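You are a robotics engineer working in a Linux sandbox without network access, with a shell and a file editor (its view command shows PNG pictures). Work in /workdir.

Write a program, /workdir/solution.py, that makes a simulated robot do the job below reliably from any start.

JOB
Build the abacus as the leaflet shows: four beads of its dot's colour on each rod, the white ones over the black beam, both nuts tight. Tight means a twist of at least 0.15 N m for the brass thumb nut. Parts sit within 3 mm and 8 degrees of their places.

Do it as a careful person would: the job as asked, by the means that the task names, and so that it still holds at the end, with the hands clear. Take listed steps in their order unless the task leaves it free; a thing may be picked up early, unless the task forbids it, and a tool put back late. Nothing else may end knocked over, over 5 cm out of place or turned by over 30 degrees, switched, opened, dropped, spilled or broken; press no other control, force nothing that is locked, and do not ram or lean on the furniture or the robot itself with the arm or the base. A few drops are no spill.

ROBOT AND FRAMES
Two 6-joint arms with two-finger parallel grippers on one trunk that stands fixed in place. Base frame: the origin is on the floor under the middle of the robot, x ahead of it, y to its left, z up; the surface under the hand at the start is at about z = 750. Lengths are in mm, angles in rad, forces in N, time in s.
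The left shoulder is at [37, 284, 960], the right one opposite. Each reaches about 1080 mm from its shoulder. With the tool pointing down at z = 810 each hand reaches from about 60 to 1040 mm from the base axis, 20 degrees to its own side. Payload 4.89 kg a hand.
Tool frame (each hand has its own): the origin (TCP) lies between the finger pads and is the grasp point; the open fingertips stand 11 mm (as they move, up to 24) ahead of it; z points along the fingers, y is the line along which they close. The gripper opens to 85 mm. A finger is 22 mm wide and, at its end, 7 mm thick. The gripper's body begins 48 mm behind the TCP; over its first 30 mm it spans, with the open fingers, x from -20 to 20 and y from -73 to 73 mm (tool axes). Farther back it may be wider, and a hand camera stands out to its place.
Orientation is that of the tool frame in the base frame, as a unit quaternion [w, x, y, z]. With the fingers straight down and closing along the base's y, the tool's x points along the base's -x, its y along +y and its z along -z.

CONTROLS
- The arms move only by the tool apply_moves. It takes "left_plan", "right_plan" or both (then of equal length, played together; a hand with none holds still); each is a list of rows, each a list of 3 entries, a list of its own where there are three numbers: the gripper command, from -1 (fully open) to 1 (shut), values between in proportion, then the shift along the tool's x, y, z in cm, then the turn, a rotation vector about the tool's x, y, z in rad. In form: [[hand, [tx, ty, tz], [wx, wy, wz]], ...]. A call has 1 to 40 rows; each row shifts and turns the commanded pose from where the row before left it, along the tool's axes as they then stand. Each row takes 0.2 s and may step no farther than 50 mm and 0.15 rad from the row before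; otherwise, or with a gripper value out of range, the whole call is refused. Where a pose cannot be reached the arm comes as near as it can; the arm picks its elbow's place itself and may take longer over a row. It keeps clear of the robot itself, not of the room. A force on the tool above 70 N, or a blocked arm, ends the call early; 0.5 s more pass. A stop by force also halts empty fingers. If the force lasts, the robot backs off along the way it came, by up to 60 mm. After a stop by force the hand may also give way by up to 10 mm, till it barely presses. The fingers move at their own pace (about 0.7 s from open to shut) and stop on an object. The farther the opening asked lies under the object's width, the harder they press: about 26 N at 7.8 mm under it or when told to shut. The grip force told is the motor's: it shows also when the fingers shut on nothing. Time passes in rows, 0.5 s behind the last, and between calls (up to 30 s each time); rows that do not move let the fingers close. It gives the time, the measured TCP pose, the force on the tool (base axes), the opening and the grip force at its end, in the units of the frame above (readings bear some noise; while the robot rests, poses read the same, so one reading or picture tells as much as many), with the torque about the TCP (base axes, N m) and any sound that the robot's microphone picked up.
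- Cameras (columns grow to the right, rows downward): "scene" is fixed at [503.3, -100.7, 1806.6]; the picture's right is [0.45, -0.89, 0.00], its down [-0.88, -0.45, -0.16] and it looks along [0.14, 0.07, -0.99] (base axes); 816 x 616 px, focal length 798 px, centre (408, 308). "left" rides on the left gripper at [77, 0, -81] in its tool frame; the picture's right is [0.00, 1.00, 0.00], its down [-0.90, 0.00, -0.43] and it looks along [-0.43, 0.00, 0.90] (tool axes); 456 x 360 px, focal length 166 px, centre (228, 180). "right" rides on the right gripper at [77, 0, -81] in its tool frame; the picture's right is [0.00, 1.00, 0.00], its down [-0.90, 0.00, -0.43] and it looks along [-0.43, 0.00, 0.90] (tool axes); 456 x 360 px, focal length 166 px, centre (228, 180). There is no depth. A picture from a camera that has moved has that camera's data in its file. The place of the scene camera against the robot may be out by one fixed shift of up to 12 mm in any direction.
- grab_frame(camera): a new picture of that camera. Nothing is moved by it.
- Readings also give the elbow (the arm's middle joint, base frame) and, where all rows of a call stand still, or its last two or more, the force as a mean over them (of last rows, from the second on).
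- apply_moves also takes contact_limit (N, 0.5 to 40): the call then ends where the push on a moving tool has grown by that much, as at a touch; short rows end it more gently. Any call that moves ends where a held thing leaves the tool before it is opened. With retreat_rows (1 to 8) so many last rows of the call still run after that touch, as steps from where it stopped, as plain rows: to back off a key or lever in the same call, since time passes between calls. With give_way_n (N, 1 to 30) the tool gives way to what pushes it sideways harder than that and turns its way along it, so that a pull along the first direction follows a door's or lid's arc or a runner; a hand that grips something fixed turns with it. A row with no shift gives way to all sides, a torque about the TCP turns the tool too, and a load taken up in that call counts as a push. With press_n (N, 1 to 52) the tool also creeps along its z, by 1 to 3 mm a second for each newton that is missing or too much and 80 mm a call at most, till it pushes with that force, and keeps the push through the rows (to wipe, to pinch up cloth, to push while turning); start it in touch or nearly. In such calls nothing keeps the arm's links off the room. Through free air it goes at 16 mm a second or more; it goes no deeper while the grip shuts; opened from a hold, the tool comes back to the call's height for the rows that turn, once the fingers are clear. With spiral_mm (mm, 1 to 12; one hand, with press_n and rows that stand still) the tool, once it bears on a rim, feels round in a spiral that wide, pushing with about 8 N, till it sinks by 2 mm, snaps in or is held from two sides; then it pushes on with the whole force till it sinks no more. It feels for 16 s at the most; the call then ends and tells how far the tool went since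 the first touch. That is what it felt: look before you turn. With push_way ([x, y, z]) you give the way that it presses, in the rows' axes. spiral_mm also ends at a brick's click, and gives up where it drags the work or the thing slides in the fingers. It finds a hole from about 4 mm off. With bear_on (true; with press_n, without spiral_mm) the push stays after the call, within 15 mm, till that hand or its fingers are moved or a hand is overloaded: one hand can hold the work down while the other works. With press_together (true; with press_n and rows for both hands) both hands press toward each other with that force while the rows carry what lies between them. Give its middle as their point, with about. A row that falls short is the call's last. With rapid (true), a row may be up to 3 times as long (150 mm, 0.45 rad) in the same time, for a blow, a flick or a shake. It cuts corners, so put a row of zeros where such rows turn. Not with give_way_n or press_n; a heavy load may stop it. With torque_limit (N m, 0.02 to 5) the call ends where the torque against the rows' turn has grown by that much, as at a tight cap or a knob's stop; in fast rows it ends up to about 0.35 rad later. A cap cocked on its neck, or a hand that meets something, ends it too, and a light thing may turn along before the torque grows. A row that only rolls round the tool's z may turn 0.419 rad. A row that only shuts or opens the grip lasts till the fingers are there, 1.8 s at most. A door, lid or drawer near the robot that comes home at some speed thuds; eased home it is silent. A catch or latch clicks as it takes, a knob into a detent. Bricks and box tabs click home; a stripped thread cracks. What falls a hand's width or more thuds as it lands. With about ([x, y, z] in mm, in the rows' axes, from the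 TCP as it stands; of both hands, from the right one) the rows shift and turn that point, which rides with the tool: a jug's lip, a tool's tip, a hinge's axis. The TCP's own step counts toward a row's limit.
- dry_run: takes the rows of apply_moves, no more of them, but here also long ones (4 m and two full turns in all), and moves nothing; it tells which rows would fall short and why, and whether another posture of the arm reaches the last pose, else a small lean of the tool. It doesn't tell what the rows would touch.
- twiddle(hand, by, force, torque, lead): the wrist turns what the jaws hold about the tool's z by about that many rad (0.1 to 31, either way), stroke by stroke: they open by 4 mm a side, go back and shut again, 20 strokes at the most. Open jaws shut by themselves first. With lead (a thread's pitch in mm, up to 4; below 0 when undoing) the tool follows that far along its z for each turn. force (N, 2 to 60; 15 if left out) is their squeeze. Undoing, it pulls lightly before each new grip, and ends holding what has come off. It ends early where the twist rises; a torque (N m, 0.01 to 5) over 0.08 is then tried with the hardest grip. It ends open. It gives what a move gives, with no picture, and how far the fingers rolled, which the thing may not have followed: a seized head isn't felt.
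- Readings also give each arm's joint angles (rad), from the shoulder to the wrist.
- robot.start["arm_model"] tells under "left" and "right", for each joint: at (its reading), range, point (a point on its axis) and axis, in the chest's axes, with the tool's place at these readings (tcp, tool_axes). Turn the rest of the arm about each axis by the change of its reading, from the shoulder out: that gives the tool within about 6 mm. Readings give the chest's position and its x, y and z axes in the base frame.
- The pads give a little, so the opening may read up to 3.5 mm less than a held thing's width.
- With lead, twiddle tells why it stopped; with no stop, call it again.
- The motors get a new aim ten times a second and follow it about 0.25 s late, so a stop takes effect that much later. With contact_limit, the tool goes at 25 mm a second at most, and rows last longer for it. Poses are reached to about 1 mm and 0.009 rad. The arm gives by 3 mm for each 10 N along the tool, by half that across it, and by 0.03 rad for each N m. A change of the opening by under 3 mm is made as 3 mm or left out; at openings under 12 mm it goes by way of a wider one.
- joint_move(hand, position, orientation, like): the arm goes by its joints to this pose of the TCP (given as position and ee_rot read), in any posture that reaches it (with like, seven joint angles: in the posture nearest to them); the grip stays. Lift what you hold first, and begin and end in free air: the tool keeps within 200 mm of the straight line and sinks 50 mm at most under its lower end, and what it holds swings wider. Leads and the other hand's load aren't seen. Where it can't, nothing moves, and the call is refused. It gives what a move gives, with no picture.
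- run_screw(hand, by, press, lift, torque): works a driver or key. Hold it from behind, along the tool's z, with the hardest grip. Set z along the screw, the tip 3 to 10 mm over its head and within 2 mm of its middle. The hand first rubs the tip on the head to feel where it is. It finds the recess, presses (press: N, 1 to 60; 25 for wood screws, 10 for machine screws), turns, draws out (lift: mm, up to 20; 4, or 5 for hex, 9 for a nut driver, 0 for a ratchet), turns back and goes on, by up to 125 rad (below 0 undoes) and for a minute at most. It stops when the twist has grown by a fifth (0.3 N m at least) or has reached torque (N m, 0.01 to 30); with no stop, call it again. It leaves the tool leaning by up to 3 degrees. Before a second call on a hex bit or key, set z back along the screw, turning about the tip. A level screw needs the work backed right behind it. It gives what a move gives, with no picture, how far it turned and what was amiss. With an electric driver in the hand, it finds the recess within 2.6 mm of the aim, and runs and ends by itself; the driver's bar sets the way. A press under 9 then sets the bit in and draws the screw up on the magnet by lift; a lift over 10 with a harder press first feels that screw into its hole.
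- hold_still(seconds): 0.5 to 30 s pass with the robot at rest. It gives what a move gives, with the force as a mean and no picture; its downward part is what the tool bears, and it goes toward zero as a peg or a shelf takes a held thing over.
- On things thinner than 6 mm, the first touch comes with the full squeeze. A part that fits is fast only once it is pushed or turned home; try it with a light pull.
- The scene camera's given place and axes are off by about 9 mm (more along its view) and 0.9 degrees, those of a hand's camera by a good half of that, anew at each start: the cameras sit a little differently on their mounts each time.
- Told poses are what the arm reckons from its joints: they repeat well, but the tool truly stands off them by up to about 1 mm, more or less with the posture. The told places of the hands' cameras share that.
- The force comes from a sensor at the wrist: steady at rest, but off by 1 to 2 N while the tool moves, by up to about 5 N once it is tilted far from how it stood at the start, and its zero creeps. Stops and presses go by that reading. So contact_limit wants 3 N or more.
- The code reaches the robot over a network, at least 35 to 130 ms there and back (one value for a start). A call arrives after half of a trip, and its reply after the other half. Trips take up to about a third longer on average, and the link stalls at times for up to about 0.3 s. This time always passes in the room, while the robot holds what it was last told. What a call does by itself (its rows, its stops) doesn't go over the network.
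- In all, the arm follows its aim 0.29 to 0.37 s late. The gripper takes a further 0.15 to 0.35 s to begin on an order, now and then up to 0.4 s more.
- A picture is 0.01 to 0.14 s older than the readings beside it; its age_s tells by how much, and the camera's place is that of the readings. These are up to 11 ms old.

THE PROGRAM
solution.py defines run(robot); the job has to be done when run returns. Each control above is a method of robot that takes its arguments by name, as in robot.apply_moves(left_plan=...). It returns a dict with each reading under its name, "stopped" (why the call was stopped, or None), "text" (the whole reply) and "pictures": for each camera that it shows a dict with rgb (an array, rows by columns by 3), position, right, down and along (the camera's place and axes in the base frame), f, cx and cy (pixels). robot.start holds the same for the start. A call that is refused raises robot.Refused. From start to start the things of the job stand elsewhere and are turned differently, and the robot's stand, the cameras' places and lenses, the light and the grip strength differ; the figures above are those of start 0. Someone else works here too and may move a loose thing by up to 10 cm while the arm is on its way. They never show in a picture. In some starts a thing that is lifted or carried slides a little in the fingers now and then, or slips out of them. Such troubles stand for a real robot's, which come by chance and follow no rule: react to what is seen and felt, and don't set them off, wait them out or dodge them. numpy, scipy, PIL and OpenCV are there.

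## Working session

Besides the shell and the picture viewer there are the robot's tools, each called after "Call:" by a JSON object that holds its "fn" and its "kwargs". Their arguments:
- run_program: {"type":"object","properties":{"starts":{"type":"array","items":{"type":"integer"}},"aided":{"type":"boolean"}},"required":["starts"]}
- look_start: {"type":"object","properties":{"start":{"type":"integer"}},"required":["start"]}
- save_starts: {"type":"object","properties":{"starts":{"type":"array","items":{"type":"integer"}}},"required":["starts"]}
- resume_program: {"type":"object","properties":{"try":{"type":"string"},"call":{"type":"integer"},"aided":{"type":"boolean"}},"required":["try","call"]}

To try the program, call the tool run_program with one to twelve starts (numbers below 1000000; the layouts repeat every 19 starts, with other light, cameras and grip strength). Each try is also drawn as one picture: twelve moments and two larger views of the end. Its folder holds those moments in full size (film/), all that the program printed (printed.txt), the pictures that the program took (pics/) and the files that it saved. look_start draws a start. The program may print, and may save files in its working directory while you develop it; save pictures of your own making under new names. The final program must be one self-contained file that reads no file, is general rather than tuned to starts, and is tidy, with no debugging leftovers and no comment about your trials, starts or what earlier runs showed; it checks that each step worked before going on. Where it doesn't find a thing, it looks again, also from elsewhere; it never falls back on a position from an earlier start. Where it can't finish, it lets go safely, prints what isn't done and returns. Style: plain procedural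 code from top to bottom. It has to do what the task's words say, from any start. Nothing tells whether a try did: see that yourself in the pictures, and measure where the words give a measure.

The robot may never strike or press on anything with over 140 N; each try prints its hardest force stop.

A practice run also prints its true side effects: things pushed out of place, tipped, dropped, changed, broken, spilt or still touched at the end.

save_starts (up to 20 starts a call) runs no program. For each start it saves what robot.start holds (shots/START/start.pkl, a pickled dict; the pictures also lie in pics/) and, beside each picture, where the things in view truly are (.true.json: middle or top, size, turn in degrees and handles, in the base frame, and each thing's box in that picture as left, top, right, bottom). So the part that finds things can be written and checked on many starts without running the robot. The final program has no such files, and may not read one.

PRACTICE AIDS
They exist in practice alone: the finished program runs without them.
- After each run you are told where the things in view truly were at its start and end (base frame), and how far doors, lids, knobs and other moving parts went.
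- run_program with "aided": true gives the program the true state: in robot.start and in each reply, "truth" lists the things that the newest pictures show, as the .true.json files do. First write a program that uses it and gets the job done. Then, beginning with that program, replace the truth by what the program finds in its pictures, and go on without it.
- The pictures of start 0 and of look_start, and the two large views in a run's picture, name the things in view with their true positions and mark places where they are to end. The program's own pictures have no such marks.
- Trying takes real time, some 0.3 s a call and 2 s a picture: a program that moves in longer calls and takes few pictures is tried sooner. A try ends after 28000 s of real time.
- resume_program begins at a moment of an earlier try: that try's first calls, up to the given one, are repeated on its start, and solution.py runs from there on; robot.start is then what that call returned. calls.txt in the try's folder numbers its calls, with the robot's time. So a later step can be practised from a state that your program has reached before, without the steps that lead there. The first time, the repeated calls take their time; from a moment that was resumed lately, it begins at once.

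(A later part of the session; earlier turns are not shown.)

```bash
cd /workdir; cat > tr.sh <<'E'
#!/bin/sh
# tr.sh run from-pattern count : compact trace
f=runs/$1/trace.txt
n=$(grep -n -- "$2" $f | sed -n "${4:-1}p" | cut -d: -f1)
tail -n +$n $f | grep -v "let_go None thud\|add = None" | sed 's/apply_moves //; s/ = True//; s/\/None//; s/  */ /g; s/\[ /[/g; s/ M \[.*\] gap/ gap/' | head -$3 | cut -c1-170
E
chmod +x tr.sh; sed -n 1,40p tmp/top.log | cut -c1-100; ./tr.sh 012_start4 "add>" 60; grep -h "left the tool\|! short" runs/012_start*/trace.txt | cut -c1-200
```

```text
23:51:11
%Cpu(s):  2.4 us,  0.0 sy,  0.0 ni, 95.2 id,  2.4 wa,  0.0 hi,  0.0 si,  0.0 st 
MiB Mem :   3984.7 total,   3319.7 free,    348.5 used,    540.1 buff/cache     
    1 root      10 -10   66016  13832   9900 S   5.0   0.3   0:29.06 process_a+
    2 root      20   0       0      0      0 S   0.0   0.0   0:00.00 kthreadd
    3 root      20   0       0      0      0 S   0.0   0.0   0:00.00 pool_work+
23:53:11
%Cpu(s):  2.4 us,  4.9 sy,  0.0 ni, 90.2 id,  0.0 wa,  0.0 hi,  2.4 si,  0.0 st 
MiB Mem :   3984.7 total,   2255.1 free,   1341.8 used,    612.1 buff/cache     
    1 root      10 -10   77588  22860   9900 S   0.0   0.6   0:29.95 process_a+
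    2 root      20   0       0      0      0 S   0.0   0.0   0:00.00 kthreadd
    3 root      20   0       0      0      0 S   0.0   0.0   0:00.00 pool_work+
23:55:11
%Cpu(s): 80.5 us,  0.0 sy,  0.0 ni, 19.5 id,  0.0 wa,  0.0 hi,  0.0 si,  0.0 st 
MiB Mem :   3984.7 total,   2081.3 free,   1467.5 used,    661.8 buff/cache     
 3199 agent     20   0  563420 173260  59196 R  99.2   4.2   0:18.92 python3.13
 3174 agent     20   0  556912 166628  59072 S  54.5   4.1   0:19.87 python3.13
    1 root      10 -10   78068  23380   9900 S   0.0   0.6   0:31.12 process_a+
23:57:11
%Cpu(s): 17.5 us,  0.0 sy,  0.0 ni, 82.5 id,  0.0 wa,  0.0 hi,  0.0 si,  0.0 st 
MiB Mem :   3984.7 total,   2126.2 free,   1457.6 used,    627.7 buff/cache     
 3193 agent     20   0  518468 128200  58928 R  14.8   3.1   0:35.24 python3.13
 3199 agent     20   0  563420 173292  59196 R  14.8   4.2   0:26.52 python3.13
    1 root      10 -10   78068  23384   9900 S   4.9   0.6   0:32.16 process_a+
23:59:12
%Cpu(s): 47.6 us,  2.4 sy,  0.0 ni, 47.6 id,  0.0 wa,  0.0 hi,  0.0 si,  2.4 st 
MiB Mem :   3984.7 total,   2099.8 free,   1488.8 used,    624.3 buff/cache     
 3155 agent     20   0  566936 177708  59952 R  98.7   4.4   0:44.30 python3.13
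    1 root      10 -10   78068  23424   9900 S   0.0   0.6   0:33.27 process_a+
    2 root      20   0       0      0      0 S   0.0   0.0   0:00.00 kthreadd
00:01:12
%Cpu(s):  0.0 us,  0.0 sy,  0.0 ni, 97.6 id,  0.0 wa,  0.0 hi,  2.4 si,  0.0 st 
MiB Mem :   3984.7 total,   2197.6 free,   1342.3 used,    674.7 buff/cache     
    1 root      10 -10   77584  23196   9900 S   0.0   0.6   0:34.40 process_a+
    2 root      20   0       0      0      0 S   0.0   0.0   0:00.00 kthreadd
    3 root      20   0       0      0      0 S   0.0   0.0   0:00.00 pool_work+
00:03:12
%Cpu(s): 79.1 us,  0.0 sy,  0.0 ni, 20.9 id,  0.0 wa,  0.0 hi,  0.0 si,  0.0 st 
MiB Mem :   3984.7 total,   2170.1 free,   1369.3 used,    675.8 buff/cache     
 3193 agent     20   0  538212 148464  59536 R  95.7   3.6   2:15.43 python3.13
 56 c37 p17 add> ('bead', -45.0, 8.0) blue
 56 c37 p17 take> bead/blue@[687.5 248.9 767. ] t0 s1.29 ('bead', -45.0, 8.0)
 70 c40 p18 remeasure bead/blue@[688.6 248. 767. ] t0 s1.29 last 0.86
 72 c42 p19 remeasure bead/blue@[688.9 248. 767. ] t0 s1.29 last 0.80
 83 c49 p19 take = left left [-6.13 0. 19.5 ] lean -16.3 roll 0.0 gap 25.7 R[0. 16. 0.]
 83 c50 p20 measure_grip left [-6.28 0.2 19.44] lean -16.5 roll 0.0 gap 25.7 sh 0.80
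 83 c50 p20 lay_down> left
 94 c54 p20 lay_down = None 
 94 c54 p20 take> bead/blue@[759.8 61.6 767. ] t0 s1.27 ('bead', -45.0, 8.0)
 97 c57 p21 remeasure bead/blue@[761.2 61.6 767. ] t0 s1.27 last 0.85
 99 c59 p22 remeasure bead/blue@[761. 61.5 766.9] t0 s1.27 last 0.81
 109 c65 p22 take = left left [5.48 0. 19.87] lean 15.8 roll 0.0 gap 25.9 R[0. -16. 0.]
 109 c66 p23 measure_grip left [5.38 -0.08 19.77] lean 15.5 roll -0.0 gap 25.9 sh 0.85
 109 c66 p23 lay_down> left
 116 c70 p23 lay_down = None 
 116 c70 p23 take> bead/blue@[712.1 -22.9 767. ] t0 s1.25 ('bead', -45.0, 8.0)
 119 c73 p24 remeasure bead/blue@[713.4 -22.9 767. ] t0 s1.25 last 0.88
 121 c75 p25 remeasure bead/blue@[713.6 -22.9 767. ] t0 s1.25 last 0.82
 133 c83 p25 take = left left [-5.85 0. 18.23] lean -16.4 roll 0.0 gap 25.7 R[0. 16. 0.]
 139 c85 p26 measure_grip left [-6.17 -0.04 18.05] lean -15.6 roll 0.0 gap 25.7 sh 0.77
 139 c85 p26 track_stand [910.13 30.06 777.05] -0.0031 sh 0.75
 141 c87 p26 line_up = None err [0.17 0.26 -0.27]
 153 c93 p27 track_stand [910.43 30.13 777. ] 0.0024 sh 0.75
 153 c93 p27 sits sh 0.65 [0.12 0.31 0.73]
 153 c93 p27 add> ('bead', -45.0, 24.0) blue
 153 c93 p27 take> bead/blue@[730.6 -100.2 767.5] t0 s2.00 ('bead', -45.0, 24.0)
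 156 c96 p28 remeasure bead/blue@[730.3 -100.7 767. ] t0 s2.00 last 0.86
 158 c98 p29 remeasure bead/blue@[730.2 -100.7 766.9] t0 s2.00 last 0.80
 168 c104 p29 take = left left [6.04 0. 19.57] lean 15.9 roll 0.0 gap 24.0 R[0. -16. -0.]
 168 c105 p30 measure_grip left [5.68 -0.18 19.28] lean 15.8 roll 0.0 gap 24.0 sh 0.82
 168 c105 p30 lay_down> left
 175 c109 p30 lay_down = None 
 175 c109 p30 take> bead/blue@[749.6 60.1 769. ] t0 s2.00 ('bead', -45.0, 24.0)
 178 c112 p31 remeasure bead/blue@[749.8 60.6 767. ] t0 s2.00 last 0.81
 180 c114 p32 remeasure bead/blue@[749.5 61. 766.9] t0 s2.00 last 0.78
 192 c122 p32 take = left left [6.05 0. 18.25] lean 16.0 roll 0.0 gap 25.9 R[-0. -16. 0.]
 192 c123 p33 measure_grip left [5.72 -0.17 17.94] lean 15.8 roll -0.1 gap 25.9 sh 0.81
 192 c123 p33 lay_down> left
 200 c127 p33 lay_down = None 
 200 c127 p33 take> bead/blue@[728.6 -99.3 767.3] t0 s2.00 ('bead', -45.0, 24.0)
 203 c130 p34 remeasure bead/blue@[728.9 -99.3 767. ] t0 s2.00 last 0.81
 205 c132 p35 remeasure bead/blue@[729. -99.1 767. ] t0 s2.00 last 0.78
 217 c140 p35 take = left left [5.12 0. 18.63] lean 16.2 roll 0.0 gap 24.0 R[-0. -16. -0.]
 217 c141 p36 measure_grip left [5.03 0.24 18.46] lean 15.9 roll 0.0 gap 24.0 sh 0.83
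 217 c141 p36 lay_down> left
 224 c145 p36 lay_down = None 
 224 c145 p36 take> bead/blue@[729.9 -0.4 767.6] t0 s2.00 ('bead', -45.0, 24.0)
 228 c148 p37 remeasure bead/blue@[729.9 0.1 767. ] t0 s2.00 last 0.80
 229 c150 p38 remeasure bead/blue@[729.7 0.2 766.9] t0 s2.00 last 0.78
 239 c156 p38 take = left left [6.09 0. 18.35] lean 16.0 roll 0.0 gap 25.9 R[-0. -16. -0.]
 239 c157 p39 measure_grip left [5.83 -0.06 18.17] lean 15.9 roll -0.0 gap 25.9 sh 0.84
 239 c157 p39 lay_down> left
 246 c161 p39 lay_down = None 
 246 c161 p39 take> bead/blue@[730.2 -99.9 767.3] t0 s2.00 ('bead', -45.0, 24.0)
 250 c164 p40 remeasure bead/blue@[729.6 -99.9 767. ] t0 s2.00 last 0.82
 252 c166 p41 remeasure bead/blue@[729.6 -100.2 767. ] t0 s2.00 last 0.79
 260 c171 p41 take = left left [5.7 0. 17.97] lean 15.9 roll 0.0 gap 24.0 R[-0. -16. -0.]
 260 c172 p42 measure_grip left [5.46 0.01 17.73] lean 15.7 roll -0.0 gap 24.0 sh 0.87
 260 c172 p42 lay_down> left
 267 c176 p42 lay_down = None 
    26 c18 p7  ! short travel left [-1.   -0.9  -2.96] goal [ 300.  430. 1050.] [0. 0. 0.] stretch 347 roll 0.63  [0.5, -0.3, -0.1]
   702 c443 p90     ! short travel left [ 1.15  2.37 -1.87] goal [732.75  64.63 826.91] [-38.97 -22.5  -60.  ] stretch 523 roll 0.75  [0.0, -1.0, 0.9]
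     5 c4 p0  ! short travel left [2.2  2.98 1.13] goal [ 825.3  -119.48  999.07] [  0. -20.   0.] stretch 800 roll -0.49  [0.6, -0.4, -0.2]
   493 c296 p62   ! short travel left [-0.88 -1.76 -1.99] goal [852.78 -67.74 947.08] [-11.27 -11.29 135.06] stretch 783 roll -2.75  [0.4, -0.6, -0.3]
   597 c371 p73  ! short travel left [ 0.1  -1.3   2.39] goal [ 300.  430. 1050.] [0. 0. 0.] stretch 346 roll 0.63  [0.2, -0.6, 1.2]
   721 c434 p85    ! short travel right [0.4  2.1  1.47] goal [ 300. -430. 1050.] [ 0.  0. -0.] stretch 346 roll -0.63  [1.2, -0.4, -0.5]
    99 c60 p20    ! short travel left [-2.21 -0.05  1.65] goal [707.71 369.05 962.4 ] [0. 0. 0.] stretch 589 roll 0.13  [0.0, -0.2, -0.5]
   131 c77 p25   ! short travel left [-1.19 -0.43 -2.73] goal [857.69  35.23 947.09] [ 0.01 -7.95  0.04] stretch 776 roll -0.31  [-0.6, 0.0, 0.6]
   505 c325 p68  ! short travel left [-0.3  -2.9   1.16] goal [ 300.  430. 1050.] [0. 0. 0.] stretch 346 roll 0.63  [-0.4, 0.3, -0.2]
  1168 c706 p137  ! short travel left [-2.5  -1.4  -2.14] goal [ 300.  430. 1050.] [0. 0. 0.] stretch 346 roll 0.63  [-0.3, -0.2, -0.9]
    51 c33 p14  ! short travel right [ 1.3  -2.2  -2.07] goal [ 300. -430. 1050.] [0. 0. 0.] stretch 346 roll -0.63  [0.0, -0.1, 0.5]
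   242 c149 p36    ! short travel right [-1.7   2.8  -0.17] goal [ 300. -430. 1050.] [ 0.  0. -0.] stretch 346 roll -0.63  [-1.1, -0.5, 0.5]
   424 c250 p56    ! short travel left [ 0.97  1.73 -2.07] goal [607.83  81.87 953.4 ] [ 0.  0. -0.] stretch 580 roll -0.34  [0.6, 0.1, -0.2]
   548 c321 p69    ! short travel right [0.3  0.03 3.06] goal [ 805.7  -205.93  966.67] [0. 0. 0.] stretch 709 roll 0.11  [-1.8, -0.6, 0.4]
   815 c467 p95     ! short travel left [-0.98  1.88 -4.01] goal [783.08 115.22 836.94] [-38.97 -22.5  -60.  ] stretch 554 roll 0.85  [0.1, 2.2, -1.1]
  1043 c503 p103    ! short travel left [-1.3  -2.9  -0.27] goal [ 300.  430. 1050.] [0. 0. 0.] stretch 346 roll 0.63  [0.6, 1.0, -1.3]
  1048 c504 p103    ! short travel right [ 0.27 -1.27 -3.01] goal [ 887.73 -165.23  974.14] [  0.   0. -30.] stretch 798 roll 0.67  [-0.8, -1.3, 0.5]
  1061 c512 p107    ! short travel right [-1.9   1.7  -3.17] goal [ 300. -430. 1050.] [0. 0. 0.] stretch 346 roll -0.63  [-0.2, -1.1, -0.2]
  1077 c518 p109   ! short travel left [-1.   -3.4  -2.67] goal [ 300.  430. 1050.] [0. 0. 0.] stretch 346 roll 0.63  [1.3, 0.5, -0.9]
  1089 c522 p111    ! short travel left [-0.8  -1.8  -1.87] goal [925.7 393.5 955.4] [0. 0. 0.] stretch 792 roll 0.12  [1.2, 0.6, -1.5]
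  1097 c526 p113   ! short travel left [-1.    0.   -2.57] goal [ 300.  430. 1050.] [0. 0. 0.] stretch 346 roll 0.63  [0.6, 0.3, -1.3]
  1106 c529 p115    ! short travel left [ 0.68  1.45 -2.01] goal [691.92 110.85 974.14] [0. 0. 0.] stretch 644 roll -0.26  [0.6, 0.8, -1.3]
  1127 c538 p119    ! short travel right [-1.43  1.53 -2.91] goal [ 887.73 -165.23  974.14] [  0.   0. -30.] stretch 798 roll 0.67  [-0.6, -1.7, 0.4]
  1163 c557 p128    ! short travel right [ 0.37 -2.47 -2.21] goal [ 887.73 -165.23  974.14] [  0.   0. -30.] stretch 798 roll 0.67  [-1.2, -1.3, -0.1]
  1176 c565 p132   ! short travel right [ 1.7  -2.1  -1.57] goal [ 300. -430. 1050.] [ 0.  0. -0.] stretch 346 roll -0.63  [0.0, -1.2, 0.0]
  1198 c576 p138    ! short travel left [-1.9  -2.2  -1.77] goal [ 300.  430. 1050.] [0. 0. 0.] stretch 346 roll 0.63  [0.1, 0.7, -1.5]
  1216 c585 p142   ! short travel right [ 0.9  -0.9  -2.57] goal [ 300. -430. 1050.] [0. 0. 0.] stretch 346 roll -0.63  [-0.5, -1.3, 0.0]
  1275 c615 p157    ! short travel left [-1.4  -2.   -2.97] goal [ 300.  430. 1050.] [0. 0. 0.] stretch 346 roll 0.63  [0.7, 0.0, -1.1]
  1280 c616 p157    ! short travel right [ 0.57 -0.87  2.79] goal [ 887.73 -165.23  974.14] [  0.   0. -30.] stretch 798 roll 0.67  [-0.7, -0.8, -0.6]
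  1294 c624 p161   ! short travel right [ 1.6  -2.1  -1.37] goal [ 300. -430. 1050.] [0. 0. 0.] stretch 346 roll -0.63  [-0.1, -1.3, -0.4]
  1313 c634 p166    ! short travel left [-0.4  -2.5  -0.47] goal [ 300.  430. 1050.] [0. 0. 0.] stretch 346 roll 0.63  [0.2, 0.4, -0.8]
  1359 c652 p174   ! short travel right [-0.9   2.2   2.03] goal [ 300. -430. 1050.] [0. 0. 0.] stretch 346 roll -0.63  [0.0, -0.9, -0.5]
  1375 c656 p176    ! short travel right [ 1.22 -2.14  1.43] goal [609.68 -14.36 955.4 ] [0. 0. 0.] stretch 617 roll 0.44  [-0.5, -1.1, -0.3]
  1494 c719 p188  ! short travel right [-1.1   2.2   1.13] goal [ 300. -430. 1050.] [0. 0. 0.] stretch 346 roll -0.63  [-0.3, -0.7, -0.1]
    24 c18 p7  ! short travel left [ 1.2   1.5  -2.01] goal [ 300.  430. 1050.] [0. 0. 0.] stretch 347 roll 0.63  [-0.3, 1.0, 0.2]
    66 c37 p16    ! short travel left [-0.1   0.79 -2.51] goal [824.8  297.61 953.4 ] [0. 0. 0.] stretch 704 roll 0.02  [-1.0, 0.4, 0.7]
   147 c89 p26   ! apply_moves travel stopped in row 7 (left hand): the held thing left the tool thud [823.1, 156.2, 996.8] F [0.0, 1.4, -0.7] M [-0.18, -0.02, -0.11] gap 0.0 
   156 c96 p29   ! short travel left [1.8  0.1  2.59] goal [ 300.  430. 1050.] [0. 0. 0.] stretch 347 roll 0.63  [-0.8, 1.6, 0.4]
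   170 c99 p30    ! short travel left [1.51 2.39 1.39] goal [856.79 158.11 962.4 ] [0. 0. 0.] stretch 768 roll -0.16  [-0.1, 1.3, -0.4]
   444 c280 p64   ! short travel left [-1.7  -2.4   0.59] goal [ 300.  430. 1050.] [0. 0. 0.] stretch 347 roll 0.63  [-0.3, 1.3, -0.5]
   542 c331 p74    ! short travel right [ 0.77 -2.81  0.04] goal [ 882.03 -204.29  846.97] [ 38.97 -22.5   60.  ] stretch 636 roll -0.99  [-2.9, 0.5, -1.8]
   618 c367 p80    ! short travel left [-1.39 -0.35 -4.1 ] goal [940.59  84.35 953.9 ] [  0. -30.   0.] stretch 749 roll -0.22  [0.4, 3.1, -0.6]
   742 c442 p94   ! short travel right [-0.7   3.3  -2.49] goal [ 300. -430. 1050.] [0. 0. 0.] stretch 347 roll -0.63  [0.2, 0.5, -0.2]
   784 c456 p100   ! short travel right [-0.4  -1.6  -1.99] goal [ 300. -430. 1050.] [0. 0. 0.] stretch 347 roll -0.63  [0.0, 0.0, -0.1]
   789 c459 p102    ! short travel left [1.63 3.06 1.  ] goal [792.17  60.54 974.2 ] [ 0.  0. -0.] stretch 750 roll -0.29  [-0.3, 1.1, 0.1]
   860 c479 p111   ! short travel right [-1.3   2.4  -2.89] goal [ 300. -430. 1050.] [0. 0. 0.] stretch 347 roll -0.63  [0.1, 0.2, -0.5]
   890 c487 p115   ! short travel right [-0.   -2.8  -0.99] goal [ 300. -430. 1050.] [0. 0. 0.] stretch 347 roll -0.63  [0.0, 0.1, 0.5]
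   913 c492 p118    ! short travel left [ 1.92 -0.54 -1.6 ] goal [791.98 310.54 974.2 ] [ 0.  0. -0.] stretch 678 roll 0.03  [0.1, 1.7, 0.3]
   928 c498 p121    ! short travel left [ 0.2  -0.1  -3.81] goal [ 300.  430. 1050.] [0. 0. 0.] stretch 347 roll 0.63  [0.1, 1.2, 0.1]
   937 c500 p121    ! short travel right [-0.39  0.69  2.82] goal [ 858.69  -47.59 1015.69] [ -0. -10.   0.] stretch 785 roll 0.29  [-0.7, 0.5, 0.8]
   942 c502 p122   ! short travel right [ 0.7  -1.5  -7.59] goal [ 300. -430. 1050.] [ 0.  0. -0.] stretch 347 roll -0.63  [-0.1, 0.4, 0.0]
   946 c505 p124    ! short travel left [-1.37 -1.24 -3.1 ] goal [792.17  60.54 974.2 ] [0. 0. 0.] stretch 750 roll -0.29  [-0.6, 1.6, -0.1]
  1011 c521 p131    ! short travel right [ 0.06 -3.39 -1.5 ] goal [ 935.84 -424.41  962.91] [  0.   0. -15.] stretch 804 roll 0.10  [-0.3, 0.1, 0.0]
  1020 c525 p133   ! short travel right [-0.8   1.7  -1.99] goal [ 300. -430. 1050.] [ 0.  0. -0.] stretch 347 roll -0.63  [0.6, -0.1, 0.6]
  1055 c536 p139    ! short travel left [ 1.1   0.7  -2.21] goal [ 300.  430. 1050.] [0. 0. 0.] stretch 347 roll 0.63  [-0.4, 1.2, -0.1]
  1090 c548 p144   ! short travel right [-0.1   1.2  -3.69] goal [ 300. -430. 1050.] [0. 0. 0.] stretch 347 roll -0.63  [-0.4, 0.6, 0.1]
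  1126 c559 p150    ! short travel left [ 1.    1.6  -2.31] goal [ 300.  430. 1050.] [0. 0. 0.] stretch 347 roll 0.63  [-0.5, 2.0, 1.0]
  1155 c568 p154   ! short travel right [ 0.8  -2.4  -0.89] goal [ 300. -430. 1050.] [ 0.  0. -0.] stretch 347 roll -0.63  [0.1, 0.4, 0.4]
  1204 c583 p161   ! short travel right [-1.6   1.5  -6.19] goal [ 300. -430. 1050.] [ 0.  0. -0.] stretch 347 roll -0.63  [0.2, 0.4, 0.5]
  1238 c594 p167    ! short travel left [-0.5  -2.3  -2.31] goal [ 300.  430. 1050.] [0. 0. 0.] stretch 347 roll 0.63  [-0.5, 2.1, -0.5]
   308 c203 p47   ! short travel left [-0.3  -1.1   2.26] goal [ 300.  430. 1050.] [0. 0. 0.] stretch 347 roll 0.63  [0.2, -0.1, 0.0]
   608 c371 p79    ! short travel left [ 0.88  3.24 -0.73] goal [806.72 253.46 962.39] [ 0.  0. -0.] stretch 698 roll -0.04  [0.1, -0.6, -0.8]
   677 c418 p87    ! short travel right [ 0.74 -1.52  1.9 ] goal [ 764.06 -367.18  963.49] [ 0.  0. -0.] stretch 642 roll -0.12  [0.0, -0.3, -0.5]
   738 c453 p95     ! short travel left [-1.36 -2.21  3.1 ] goal [732.66 115.01 836.86] [-38.97 -22.5  -60.  ] stretch 505 roll 0.84  [-2.4, -3.1, 1.0]
    25 c18 p7  ! short travel left [0.1  0.2  3.72] goal [ 300.  430. 1050.] [ 0.  0. -0.] stretch 347 roll 0.63  [0.2, 0.2, -0.5]
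    24 c18 p7  ! short travel left [0.8  0.9  2.84] goal [ 300.  430. 1050.] [0. 0. 0.] stretch 347 roll 0.63  [-0.1, 0.1, -0.7]
    30 c19 p7  ! short travel right [-1.79  2.36 -0.62] goal [ 851.49 -119.76 1004.02] [  0. -10.   0.] stretch 747 roll 0.21  [0.0, -0.3, 0.1]
   632 c374 p78    ! short feel_down right [ 1.78 -0.02  5.01] goal [942.12  15.92 787.41] [  18.    -17.64 -134.7 ] stretch 785 roll 2.66  [-0.4, 0.3, 1.5]
   635 c375 p78    ! short rise right [-0.99 -0.3  -6.44] goal [943.99  16.1  826.87] [  18.04  -18.01 -134.65] stretch 787 roll 2.66  [0.0, -0.5, 0.8]
   678 c401 p82    ! short travel left [ 1.56  3.01 -0.01] goal [910.04  17.69 962.75] [  0. -20.   0.] stretch 787 roll -0.31  [1.2, 1.3, -1.0]
   713 c422 p86    ! short travel left [ 0.   -2.3   1.64] goal [ 300.  430. 1050.] [0. 0. 0.] stretch 347 roll 0.63  [-0.1, 0.8, -0.6]
   148 c90 p26   ! short travel left [ 0.2 -0.3 -3. ] goal [ 300.  430. 1050.] [0. 0. 0.] stretch 347 roll 0.63  [0.2, -0.4, -0.6]
   472 c295 p62   ! short travel left [ 2.18 -0.09 -1.31] goal [758.92 -78.01 946.11] [ 0.   -0.05  0.23] stretch 781 roll -0.47  [-0.5, -0.1, -0.8]
   771 c466 p95     ! short travel left [-2.95 -0.37 -2.38] goal [731.55  12.77 826.88] [-38.97 -22.5  -60.  ] stretch 543 roll 0.67  [2.7, 0.5, -1.6]
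  1122 c577 p115    ! apply_moves feel_down stopped in row 1 (right hand): the held thing left the tool None [579.0, -211.4, 830.1] F [-0.5, -0.2, 0.1] M [-0.01, -0.06, -0.03] gap 0.0 
  1169 c610 p121    ! apply_moves feel_down stopped in row 6 (right hand): the held thing left the tool None [580.5, -211.5, 813.2] F [-0.1, -0.9, 1.0] M [0.08, -0.02, 0.0] gap 0.0 
  1177 c616 p122   ! short travel right [ 0.7   0.9  -2.29] goal [ 300. -430. 1050.] [0. 0. 0.] stretch 347 roll -0.63  [-0.5, -0.7, 0.7]
  1197 c627 p128    ! short travel left [ 2.4  1.  -1.7] goal [ 300.  430. 1050.] [0. 0. 0.] stretch 347 roll 0.63  [-0.1, -0.3, -0.4]
  1284 c675 p140    ! apply_moves rise stopped in row 5 (right hand): the held thing left the tool None [581.2, -250.5, 827.0] F [-0.5, -0.7, 0.2] M [0.06, -0.06, -0.02] gap 0.0 
  1320 c694 p144     ! short travel right [-0.12  2.48  1.4 ] goal [ 733.32 -259.68  826.91] [ 38.97 -22.5   60.  ] stretch 477 roll -1.14  [0.2, -0.3, 2.2]
    82 c48 p18    ! apply_moves rise stopped in row 5 (left hand): the held thing left the tool None [744.1, 275.2, 827.6] F [-0.4, -0.2, -0.3] M [0.02, -0.05, 0.03] gap 0.0 
   113 c63 p21   ! apply_moves travel stopped in row 5 (left hand): the held thing left the tool thud [694.9, 375.3, 934.4] F [0.0, 0.1, -0.1] M [0.0, -0.01, 0.01] gap 0.0 
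   135 c73 p25    ! short travel left [-0.82 -2.2   1.69] goal [871.52  87.2  962.4 ] [0. 0. 0.] stretch 805 roll -0.24  [0.4, -0.3, -0.1]
   313 c185 p45    ! short travel left [-1.75 -0.26 -2.21] goal [906.95 475.46 953.4 ] [0. 0. 0.] stretch 775 roll 0.22  [0.3, -0.6, 0.1]
   396 c232 p54    ! short travel left [-0.2   2.67 -2.18] goal [792.   209.73 974.17] [0. 0. 0.] stretch 698 roll -0.10  [0.2, -0.2, -0.2]
   458 c249 p62   ! short travel right [ 1.6  -2.4  -3.19] goal [ 300. -430. 1050.] [ 0.  0. -0.] stretch 347 roll -0.63  [-0.1, 0.1, 0.0]
   505 c260 p68    ! short travel left [ 1.2  2.7 -3.1] goal [ 300.  430. 1050.] [0. 0. 0.] stretch 347 roll 0.63  [0.3, -0.6, -0.1]
   514 c261 p68    ! short travel right [-0.43  0.06 -2.97] goal [918.23 -38.86 972.28] [ -5.18 -19.32 -15.  ] stretch 799 roll 0.56  [0.0, 0.1, 0.6]
   572 c279 p77    ! short travel left [1.1 2.3 0.6] goal [ 300.  430. 1050.] [0. 0. 0.] stretch 347 roll 0.63  [0.5, -0.5, 0.3]
   580 c280 p77    ! short travel right [-1.83  2.56 -0.37] goal [918.23 -38.86 972.28] [ -5.18 -19.32 -15.  ] stretch 799 roll 0.56  [0.3, 0.0, 0.9]
   650 c299 p87    ! short travel left [ 0.4  1.4 -2.4] goal [ 300.  430. 1050.] [0. 0. 0.] stretch 347 roll 0.63  [0.2, -0.7, -0.2]
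   660 c300 p87    ! short travel right [-1.83  2.16 -0.17] goal [918.23 -38.86 972.28] [ -5.18 -19.32 -15.  ] stretch 799 roll 0.56  [0.2, -0.4, 0.6]
   730 c318 p96    ! short travel left [ 1.3  2.  -1.7] goal [ 300.  430. 1050.] [0. 0. 0.] stretch 347 roll 0.63  [-0.3, -0.2, 0.2]
   739 c319 p96    ! short travel right [ 0.67 -1.54  2.43] goal [918.23 -38.86 972.28] [ -5.18 -19.32 -15.  ] stretch 799 roll 0.56  [-0.3, -0.4, 0.5]
   830 c339 p106    ! short travel right [-0.93 -0.34 -2.87] goal [918.23 -38.86 972.28] [ -5.18 -19.32 -15.  ] stretch 799 roll 0.56  [0.2, -0.7, 0.7]
   909 c358 p115    ! short travel right [ 0.77 -2.14 -1.97] goal [918.23 -38.86 972.28] [ -5.18 -19.32 -15.  ] stretch 799 roll 0.56  [-0.2, -0.5, 0.7]
   989 c377 p125    ! short travel left [-0.2 -3.1 -0. ] goal [ 300.  430. 1050.] [0. 0. 0.] stretch 347 roll 0.63  [0.1, -0.2, 0.1]
   998 c378 p125    ! short travel right [ 1.37 -1.74  3.63] goal [918.23 -38.86 972.28] [ -5.18 -19.32 -15.  ] stretch 799 roll 0.56  [0.0, -0.9, 0.9]
  1032 c388 p130    ! short travel left [-0.8  -0.23 -2.38] goal [792.   209.73 974.17] [ 0.  0. -0.] stretch 698 roll -0.10  [0.1, -0.3, 0.0]
  1071 c397 p134    ! short travel right [-1.73  2.06  0.33] goal [918.23 -38.86 972.28] [ -5.18 -19.32 -15.  ] stretch 799 roll 0.56  [0.3, -0.6, 0.5]
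  1098 c405 p138   ! short travel right [ 1.6  -1.    1.81] goal [ 300. -430. 1050.] [ 0.  0. -0.] stretch 347 roll -0.63  [0.4, -0.3, 0.6]
```

```bash
cd /workdir && sed -i 's/grep -v "let_go None thud/grep -v "! short travel\\|let_go None thud/' tr.sh; for s in 1 3; do echo == $s; ./tr.sh 012_start$s "add> ('nut" 400 | grep -v "track_stand \[\|twiddle g None" | head -48; done
```

```text
== 1
 858 c509 p98 add> ('nut', -88.0, 146.0)
 858 c509 p98 take> nut@[637.7 -181.7 769. ] t0 s0.90 ('nut', -88.0, 146.0)
 861 c512 p99 remeasure nut@[638.1 -181.5 769. ] t0 s0.90 last 0.63
 864 c514 p100 remeasure nut@[638.2 -181.7 769. ] t0 s0.90 last 0.56
 878 c522 p100 take = right right [0.21 0. 18.25] lean -0.4 roll 0.0 gap 24.3 R[0. 0. 0.]
 878 c522 p100 screw_on> right ('nut', -88.0, 146.0)
 882 c524 p101 measure_grip right [0.35 -0.18 18.4 ] lean -0.2 roll 0.0 gap 24.3 sh 0.75
 882 c524 p101 hold_post> left 88.00
 898 c533 p102 hold_post = [-22.5 38.97 10. ] 
 898 c533 p102 start_nut> right ('nut', -88.0, 146.0)
 899 c535 p103 measure_grip right [0.26 -0.13 18.33] lean -0.1 roll 0.0 gap 24.3 sh 0.73
 901 c537 p103 line_up = None err [-0.36 0.2 -0.38]
 901 c538 p103 ! feel_down stopped in row 9 (right hand): touch None [809.3, -188.1, 946.8] F [0.9, -1.2, 0.0] gap 24.3 
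 904 c539 p103 ! g None None [809.2, -188.1, 946.5] F [0.4, -0.9, 4.2] gap 24.3 
 908 c539 p103 start_nut 
 1065 c543 p103 ! twiddle g the twist at the wrist rose to the torque asked for None [808.2, -187.7, 943.1] F [0.9, -1.0, -0.3] gap 37.5 0.314
 1088 c548 p103 screw_on 
 1090 c550 p104 sits sh 0.69 [0.01 -0.11 0.3 ]
 1090 c550 p104 add> ('nut', 88.0, 146.0)
 1090 c550 p104 take> nut@[623.2 -103.6 760. ] t0 s0.78 ('nut', 88.0, 146.0)
 1096 c553 p105 remeasure nut@[623.4 -103.8 761.3] t49 s0.78 last 0.62
 1100 c555 p106 remeasure nut@[623.1 -103.8 763.2] t50 s0.78 last 0.48
 1116 c562 p106 take = right right [0.12 0. 16.93] lean -25.2 roll 0.0 gap 24.3 R[-3. -25. -0.]
 1116 c563 p107 measure_grip right [-3.59 -0.01 20.34] lean 1.2 roll -0.1 gap 24.3 sh 0.54
 1116 c563 p107 lay_down> right
 1124 c567 p107 lay_down = None 
 1124 c567 p107 take> nut@[678.2 -110.1 769.4] t0 s2.00 ('nut', 88.0, 146.0)
 1128 c570 p108 remeasure nut@[679.6 -110.8 769. ] t0 s2.00 last 0.45
 1130 c572 p109 remeasure nut@[679.3 -110.8 768.9] t0 s2.00 last 0.40
 1143 c579 p109 take = right right [0.4 0. 17.12] lean -0.1 roll 0.0 gap 24.0 R[-0. 0. 0.]
 1143 c580 p110 measure_grip right [0.41 0.09 17.07] lean -0.2 roll -0.0 gap 24.0 sh 0.82
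 1143 c580 p110 lay_down> right
 1150 c584 p110 lay_down = None 
 1150 c584 p110 take> nut@[679.1 -109.9 769.7] t0 s2.00 ('nut', 88.0, 146.0)
 1154 c587 p111 remeasure nut@[679.2 -110.2 769. ] t0 s2.00 last 0.40
 1156 c589 p112 remeasure nut@[679. -110.2 769. ] t0 s2.00 last 0.35
 1167 c595 p112 take = right right [-0.33 0. 18.3 ] lean -0.1 roll 0.0 gap 24.0 R[-0. -0. -0.]
 1167 c596 p113 measure_grip right [-0.08 0.22 18.48] lean 0.0 roll 0.0 gap 24.0 sh 0.86
 1167 c596 p113 lay_down> right
 1175 c600 p113 lay_down = None 
 1175 c600 p113 take> nut@[678.2 -109.9 769.3] t0 s2.00 ('nut', 88.0, 146.0)
 1178 c603 p114 remeasure nut@[678.6 -110.3 769. ] t0 s2.00 last 0.44
 1181 c605 p115 remeasure nut@[678.4 -110. 769. ] t0 s2.00 last 0.36
 1194 c613 p115 take = right right [0.53 0. 17.78] lean -0.3 roll 0.0 gap 24.0 R[-0. 0. 0.]
 1194 c614 p116 measure_grip right [0.74 -0.16 17.89] lean -0.6 roll -0.0 gap 24.0 sh 0.85
 1194 c614 p116 lay_down> right
 1201 c618 p116 lay_down = None 
 1201 c618 p116 take> nut@[678.7 -110. 769.8] t0 s2.00 ('nut', 88.0, 146.0)
== 3
 718 c439 p92 add> ('nut', -88.0, 146.0)
 718 c439 p92 take> nut@[561.5 -1.3 769. ] t0 s1.07 ('nut', -88.0, 146.0)
 721 c442 p93 remeasure nut@[562.9 -2.3 769. ] t0 s1.07 last 0.50
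 723 c444 p94 remeasure nut@[563.2 -2.1 769.1] t0 s1.07 last 0.38
 732 c449 p94 take = right right [-0.17 0. 17.12] lean -0.1 roll 0.0 gap 24.8 R[0. 0. -0.]
 732 c449 p94 screw_on> right ('nut', -88.0, 146.0)
 737 c451 p95 measure_grip right [-0.24 -0.06 16.99] lean -0.4 roll -0.0 gap 24.8 sh 0.81
 737 c451 p95 hold_post> left 88.00
 751 c460 p96 hold_post = [-22.5 38.97 10. ] 
 751 c460 p96 start_nut> right ('nut', -88.0, 146.0)
 752 c462 p97 measure_grip right [-0.31 -0.04 16.9 ] lean -0.4 roll -0.0 gap 24.8 sh 0.79
 755 c466 p97 line_up = None err [-0.01 -0.18 -0.12]
 755 c467 p97 ! feel_down stopped in row 9 (right hand): touch None [760.1, -108.6, 946.4] F [-0.6, -0.4, 0.3] gap 24.8 
 758 c468 p97 ! g None None [760.0, -108.7, 946.1] F [-0.8, 0.2, 3.7] gap 24.8 
 762 c468 p97 start_nut 
 916 c472 p97 ! twiddle g the twist at the wrist rose to the torque asked for None [761.3, -109.4, 941.8] F [-0.4, 0.2, 0.0] gap 37.5 0.628
 939 c477 p97 screw_on 
 941 c479 p98 sits sh 0.85 [0. -0.05 0.21]
 941 c479 p98 add> ('nut', 88.0, 146.0)
 941 c479 p98 take> nut@[687.9 -146.9 769. ] t0 s0.95 ('nut', 88.0, 146.0)
 944 c482 p99 remeasure nut@[689.2 -146.9 769. ] t0 s0.95 last 0.56
 946 c484 p100 remeasure nut@[689.1 -146.8 769. ] t0 s0.95 last 0.44
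 957 c490 p100 take = right right [-0.04 0. 16.67] lean 7.8 roll 0.0 gap 24.8 R[0. -8. 0.]
 957 c491 p101 measure_grip right [-0.3 -0.19 16.42] lean 7.5 roll -0.1 gap 24.8 sh 0.81
 957 c491 p101 lay_down> right
 964 c495 p101 lay_down = None 
 964 c495 p101 take> nut@[659.1 -109.7 769.8] t0 s2.00 ('nut', 88.0, 146.0)
 967 c498 p102 remeasure nut@[659.2 -109.7 769. ] t0 s2.00 last 0.44
 970 c500 p103 remeasure nut@[659.4 -109.5 769.1] t0 s2.00 last 0.32
 980 c506 p103 take = right right [-0.25 0. 17.95] lean 0.1 roll 0.0 gap 24.8 R[-0. -0. 0.]
 980 c507 p104 measure_grip right [-0.22 -0.19 17.99] lean -0.0 roll 0.0 gap 24.8 sh 0.84
 980 c507 p104 lay_down> right
 987 c511 p104 lay_down = None 
 987 c511 p104 take> nut@[659.8 -109.7 769.1] t0 s2.00 ('nut', 88.0, 146.0)
 991 c514 p105 remeasure nut@[659.4 -109.5 769. ] t0 s2.00 last 0.53
 993 c516 p106 remeasure nut@[659.8 -109.3 769.1] t0 s2.00 last 0.35
 1005 c524 p106 take = right right [0.15 0. 16.51] lean 0.1 roll 0.0 gap 24.8 R[-0. -0. -0.]
 1005 c525 p107 measure_grip right [0.34 -0.33 16.61] lean 0.0 roll -0.0 gap 24.8 sh 0.84
 1005 c525 p107 lay_down> right
 1012 c529 p107 lay_down = None 
 1012 c529 p107 take> nut@[659.6 -109.8 770.4] t0 s2.00 ('nut', 88.0, 146.0)
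 1015 c532 p108 remeasure nut@[659.7 -109.6 769. ] t0 s2.00 last 0.46
 1018 c534 p109 remeasure nut@[659.8 -109.5 769. ] t0 s2.00 last 0.38
 1030 c542 p109 take = right right [-1.27 0. 17.65] lean -0.1 roll 0.0 gap 24.8 R[0. 0. 0.]
 1030 c543 p110 measure_grip right [-0.95 -0.22 17.85] lean -0.4 roll 0.0 gap 24.8 sh 0.81
 1030 c543 p110 lay_down> right
 1036 c547 p110 lay_down = None 
 1036 c547 p110 take> nut@[659.4 -108.1 769.4] t0 s2.00 ('nut', 88.0, 146.0)
```

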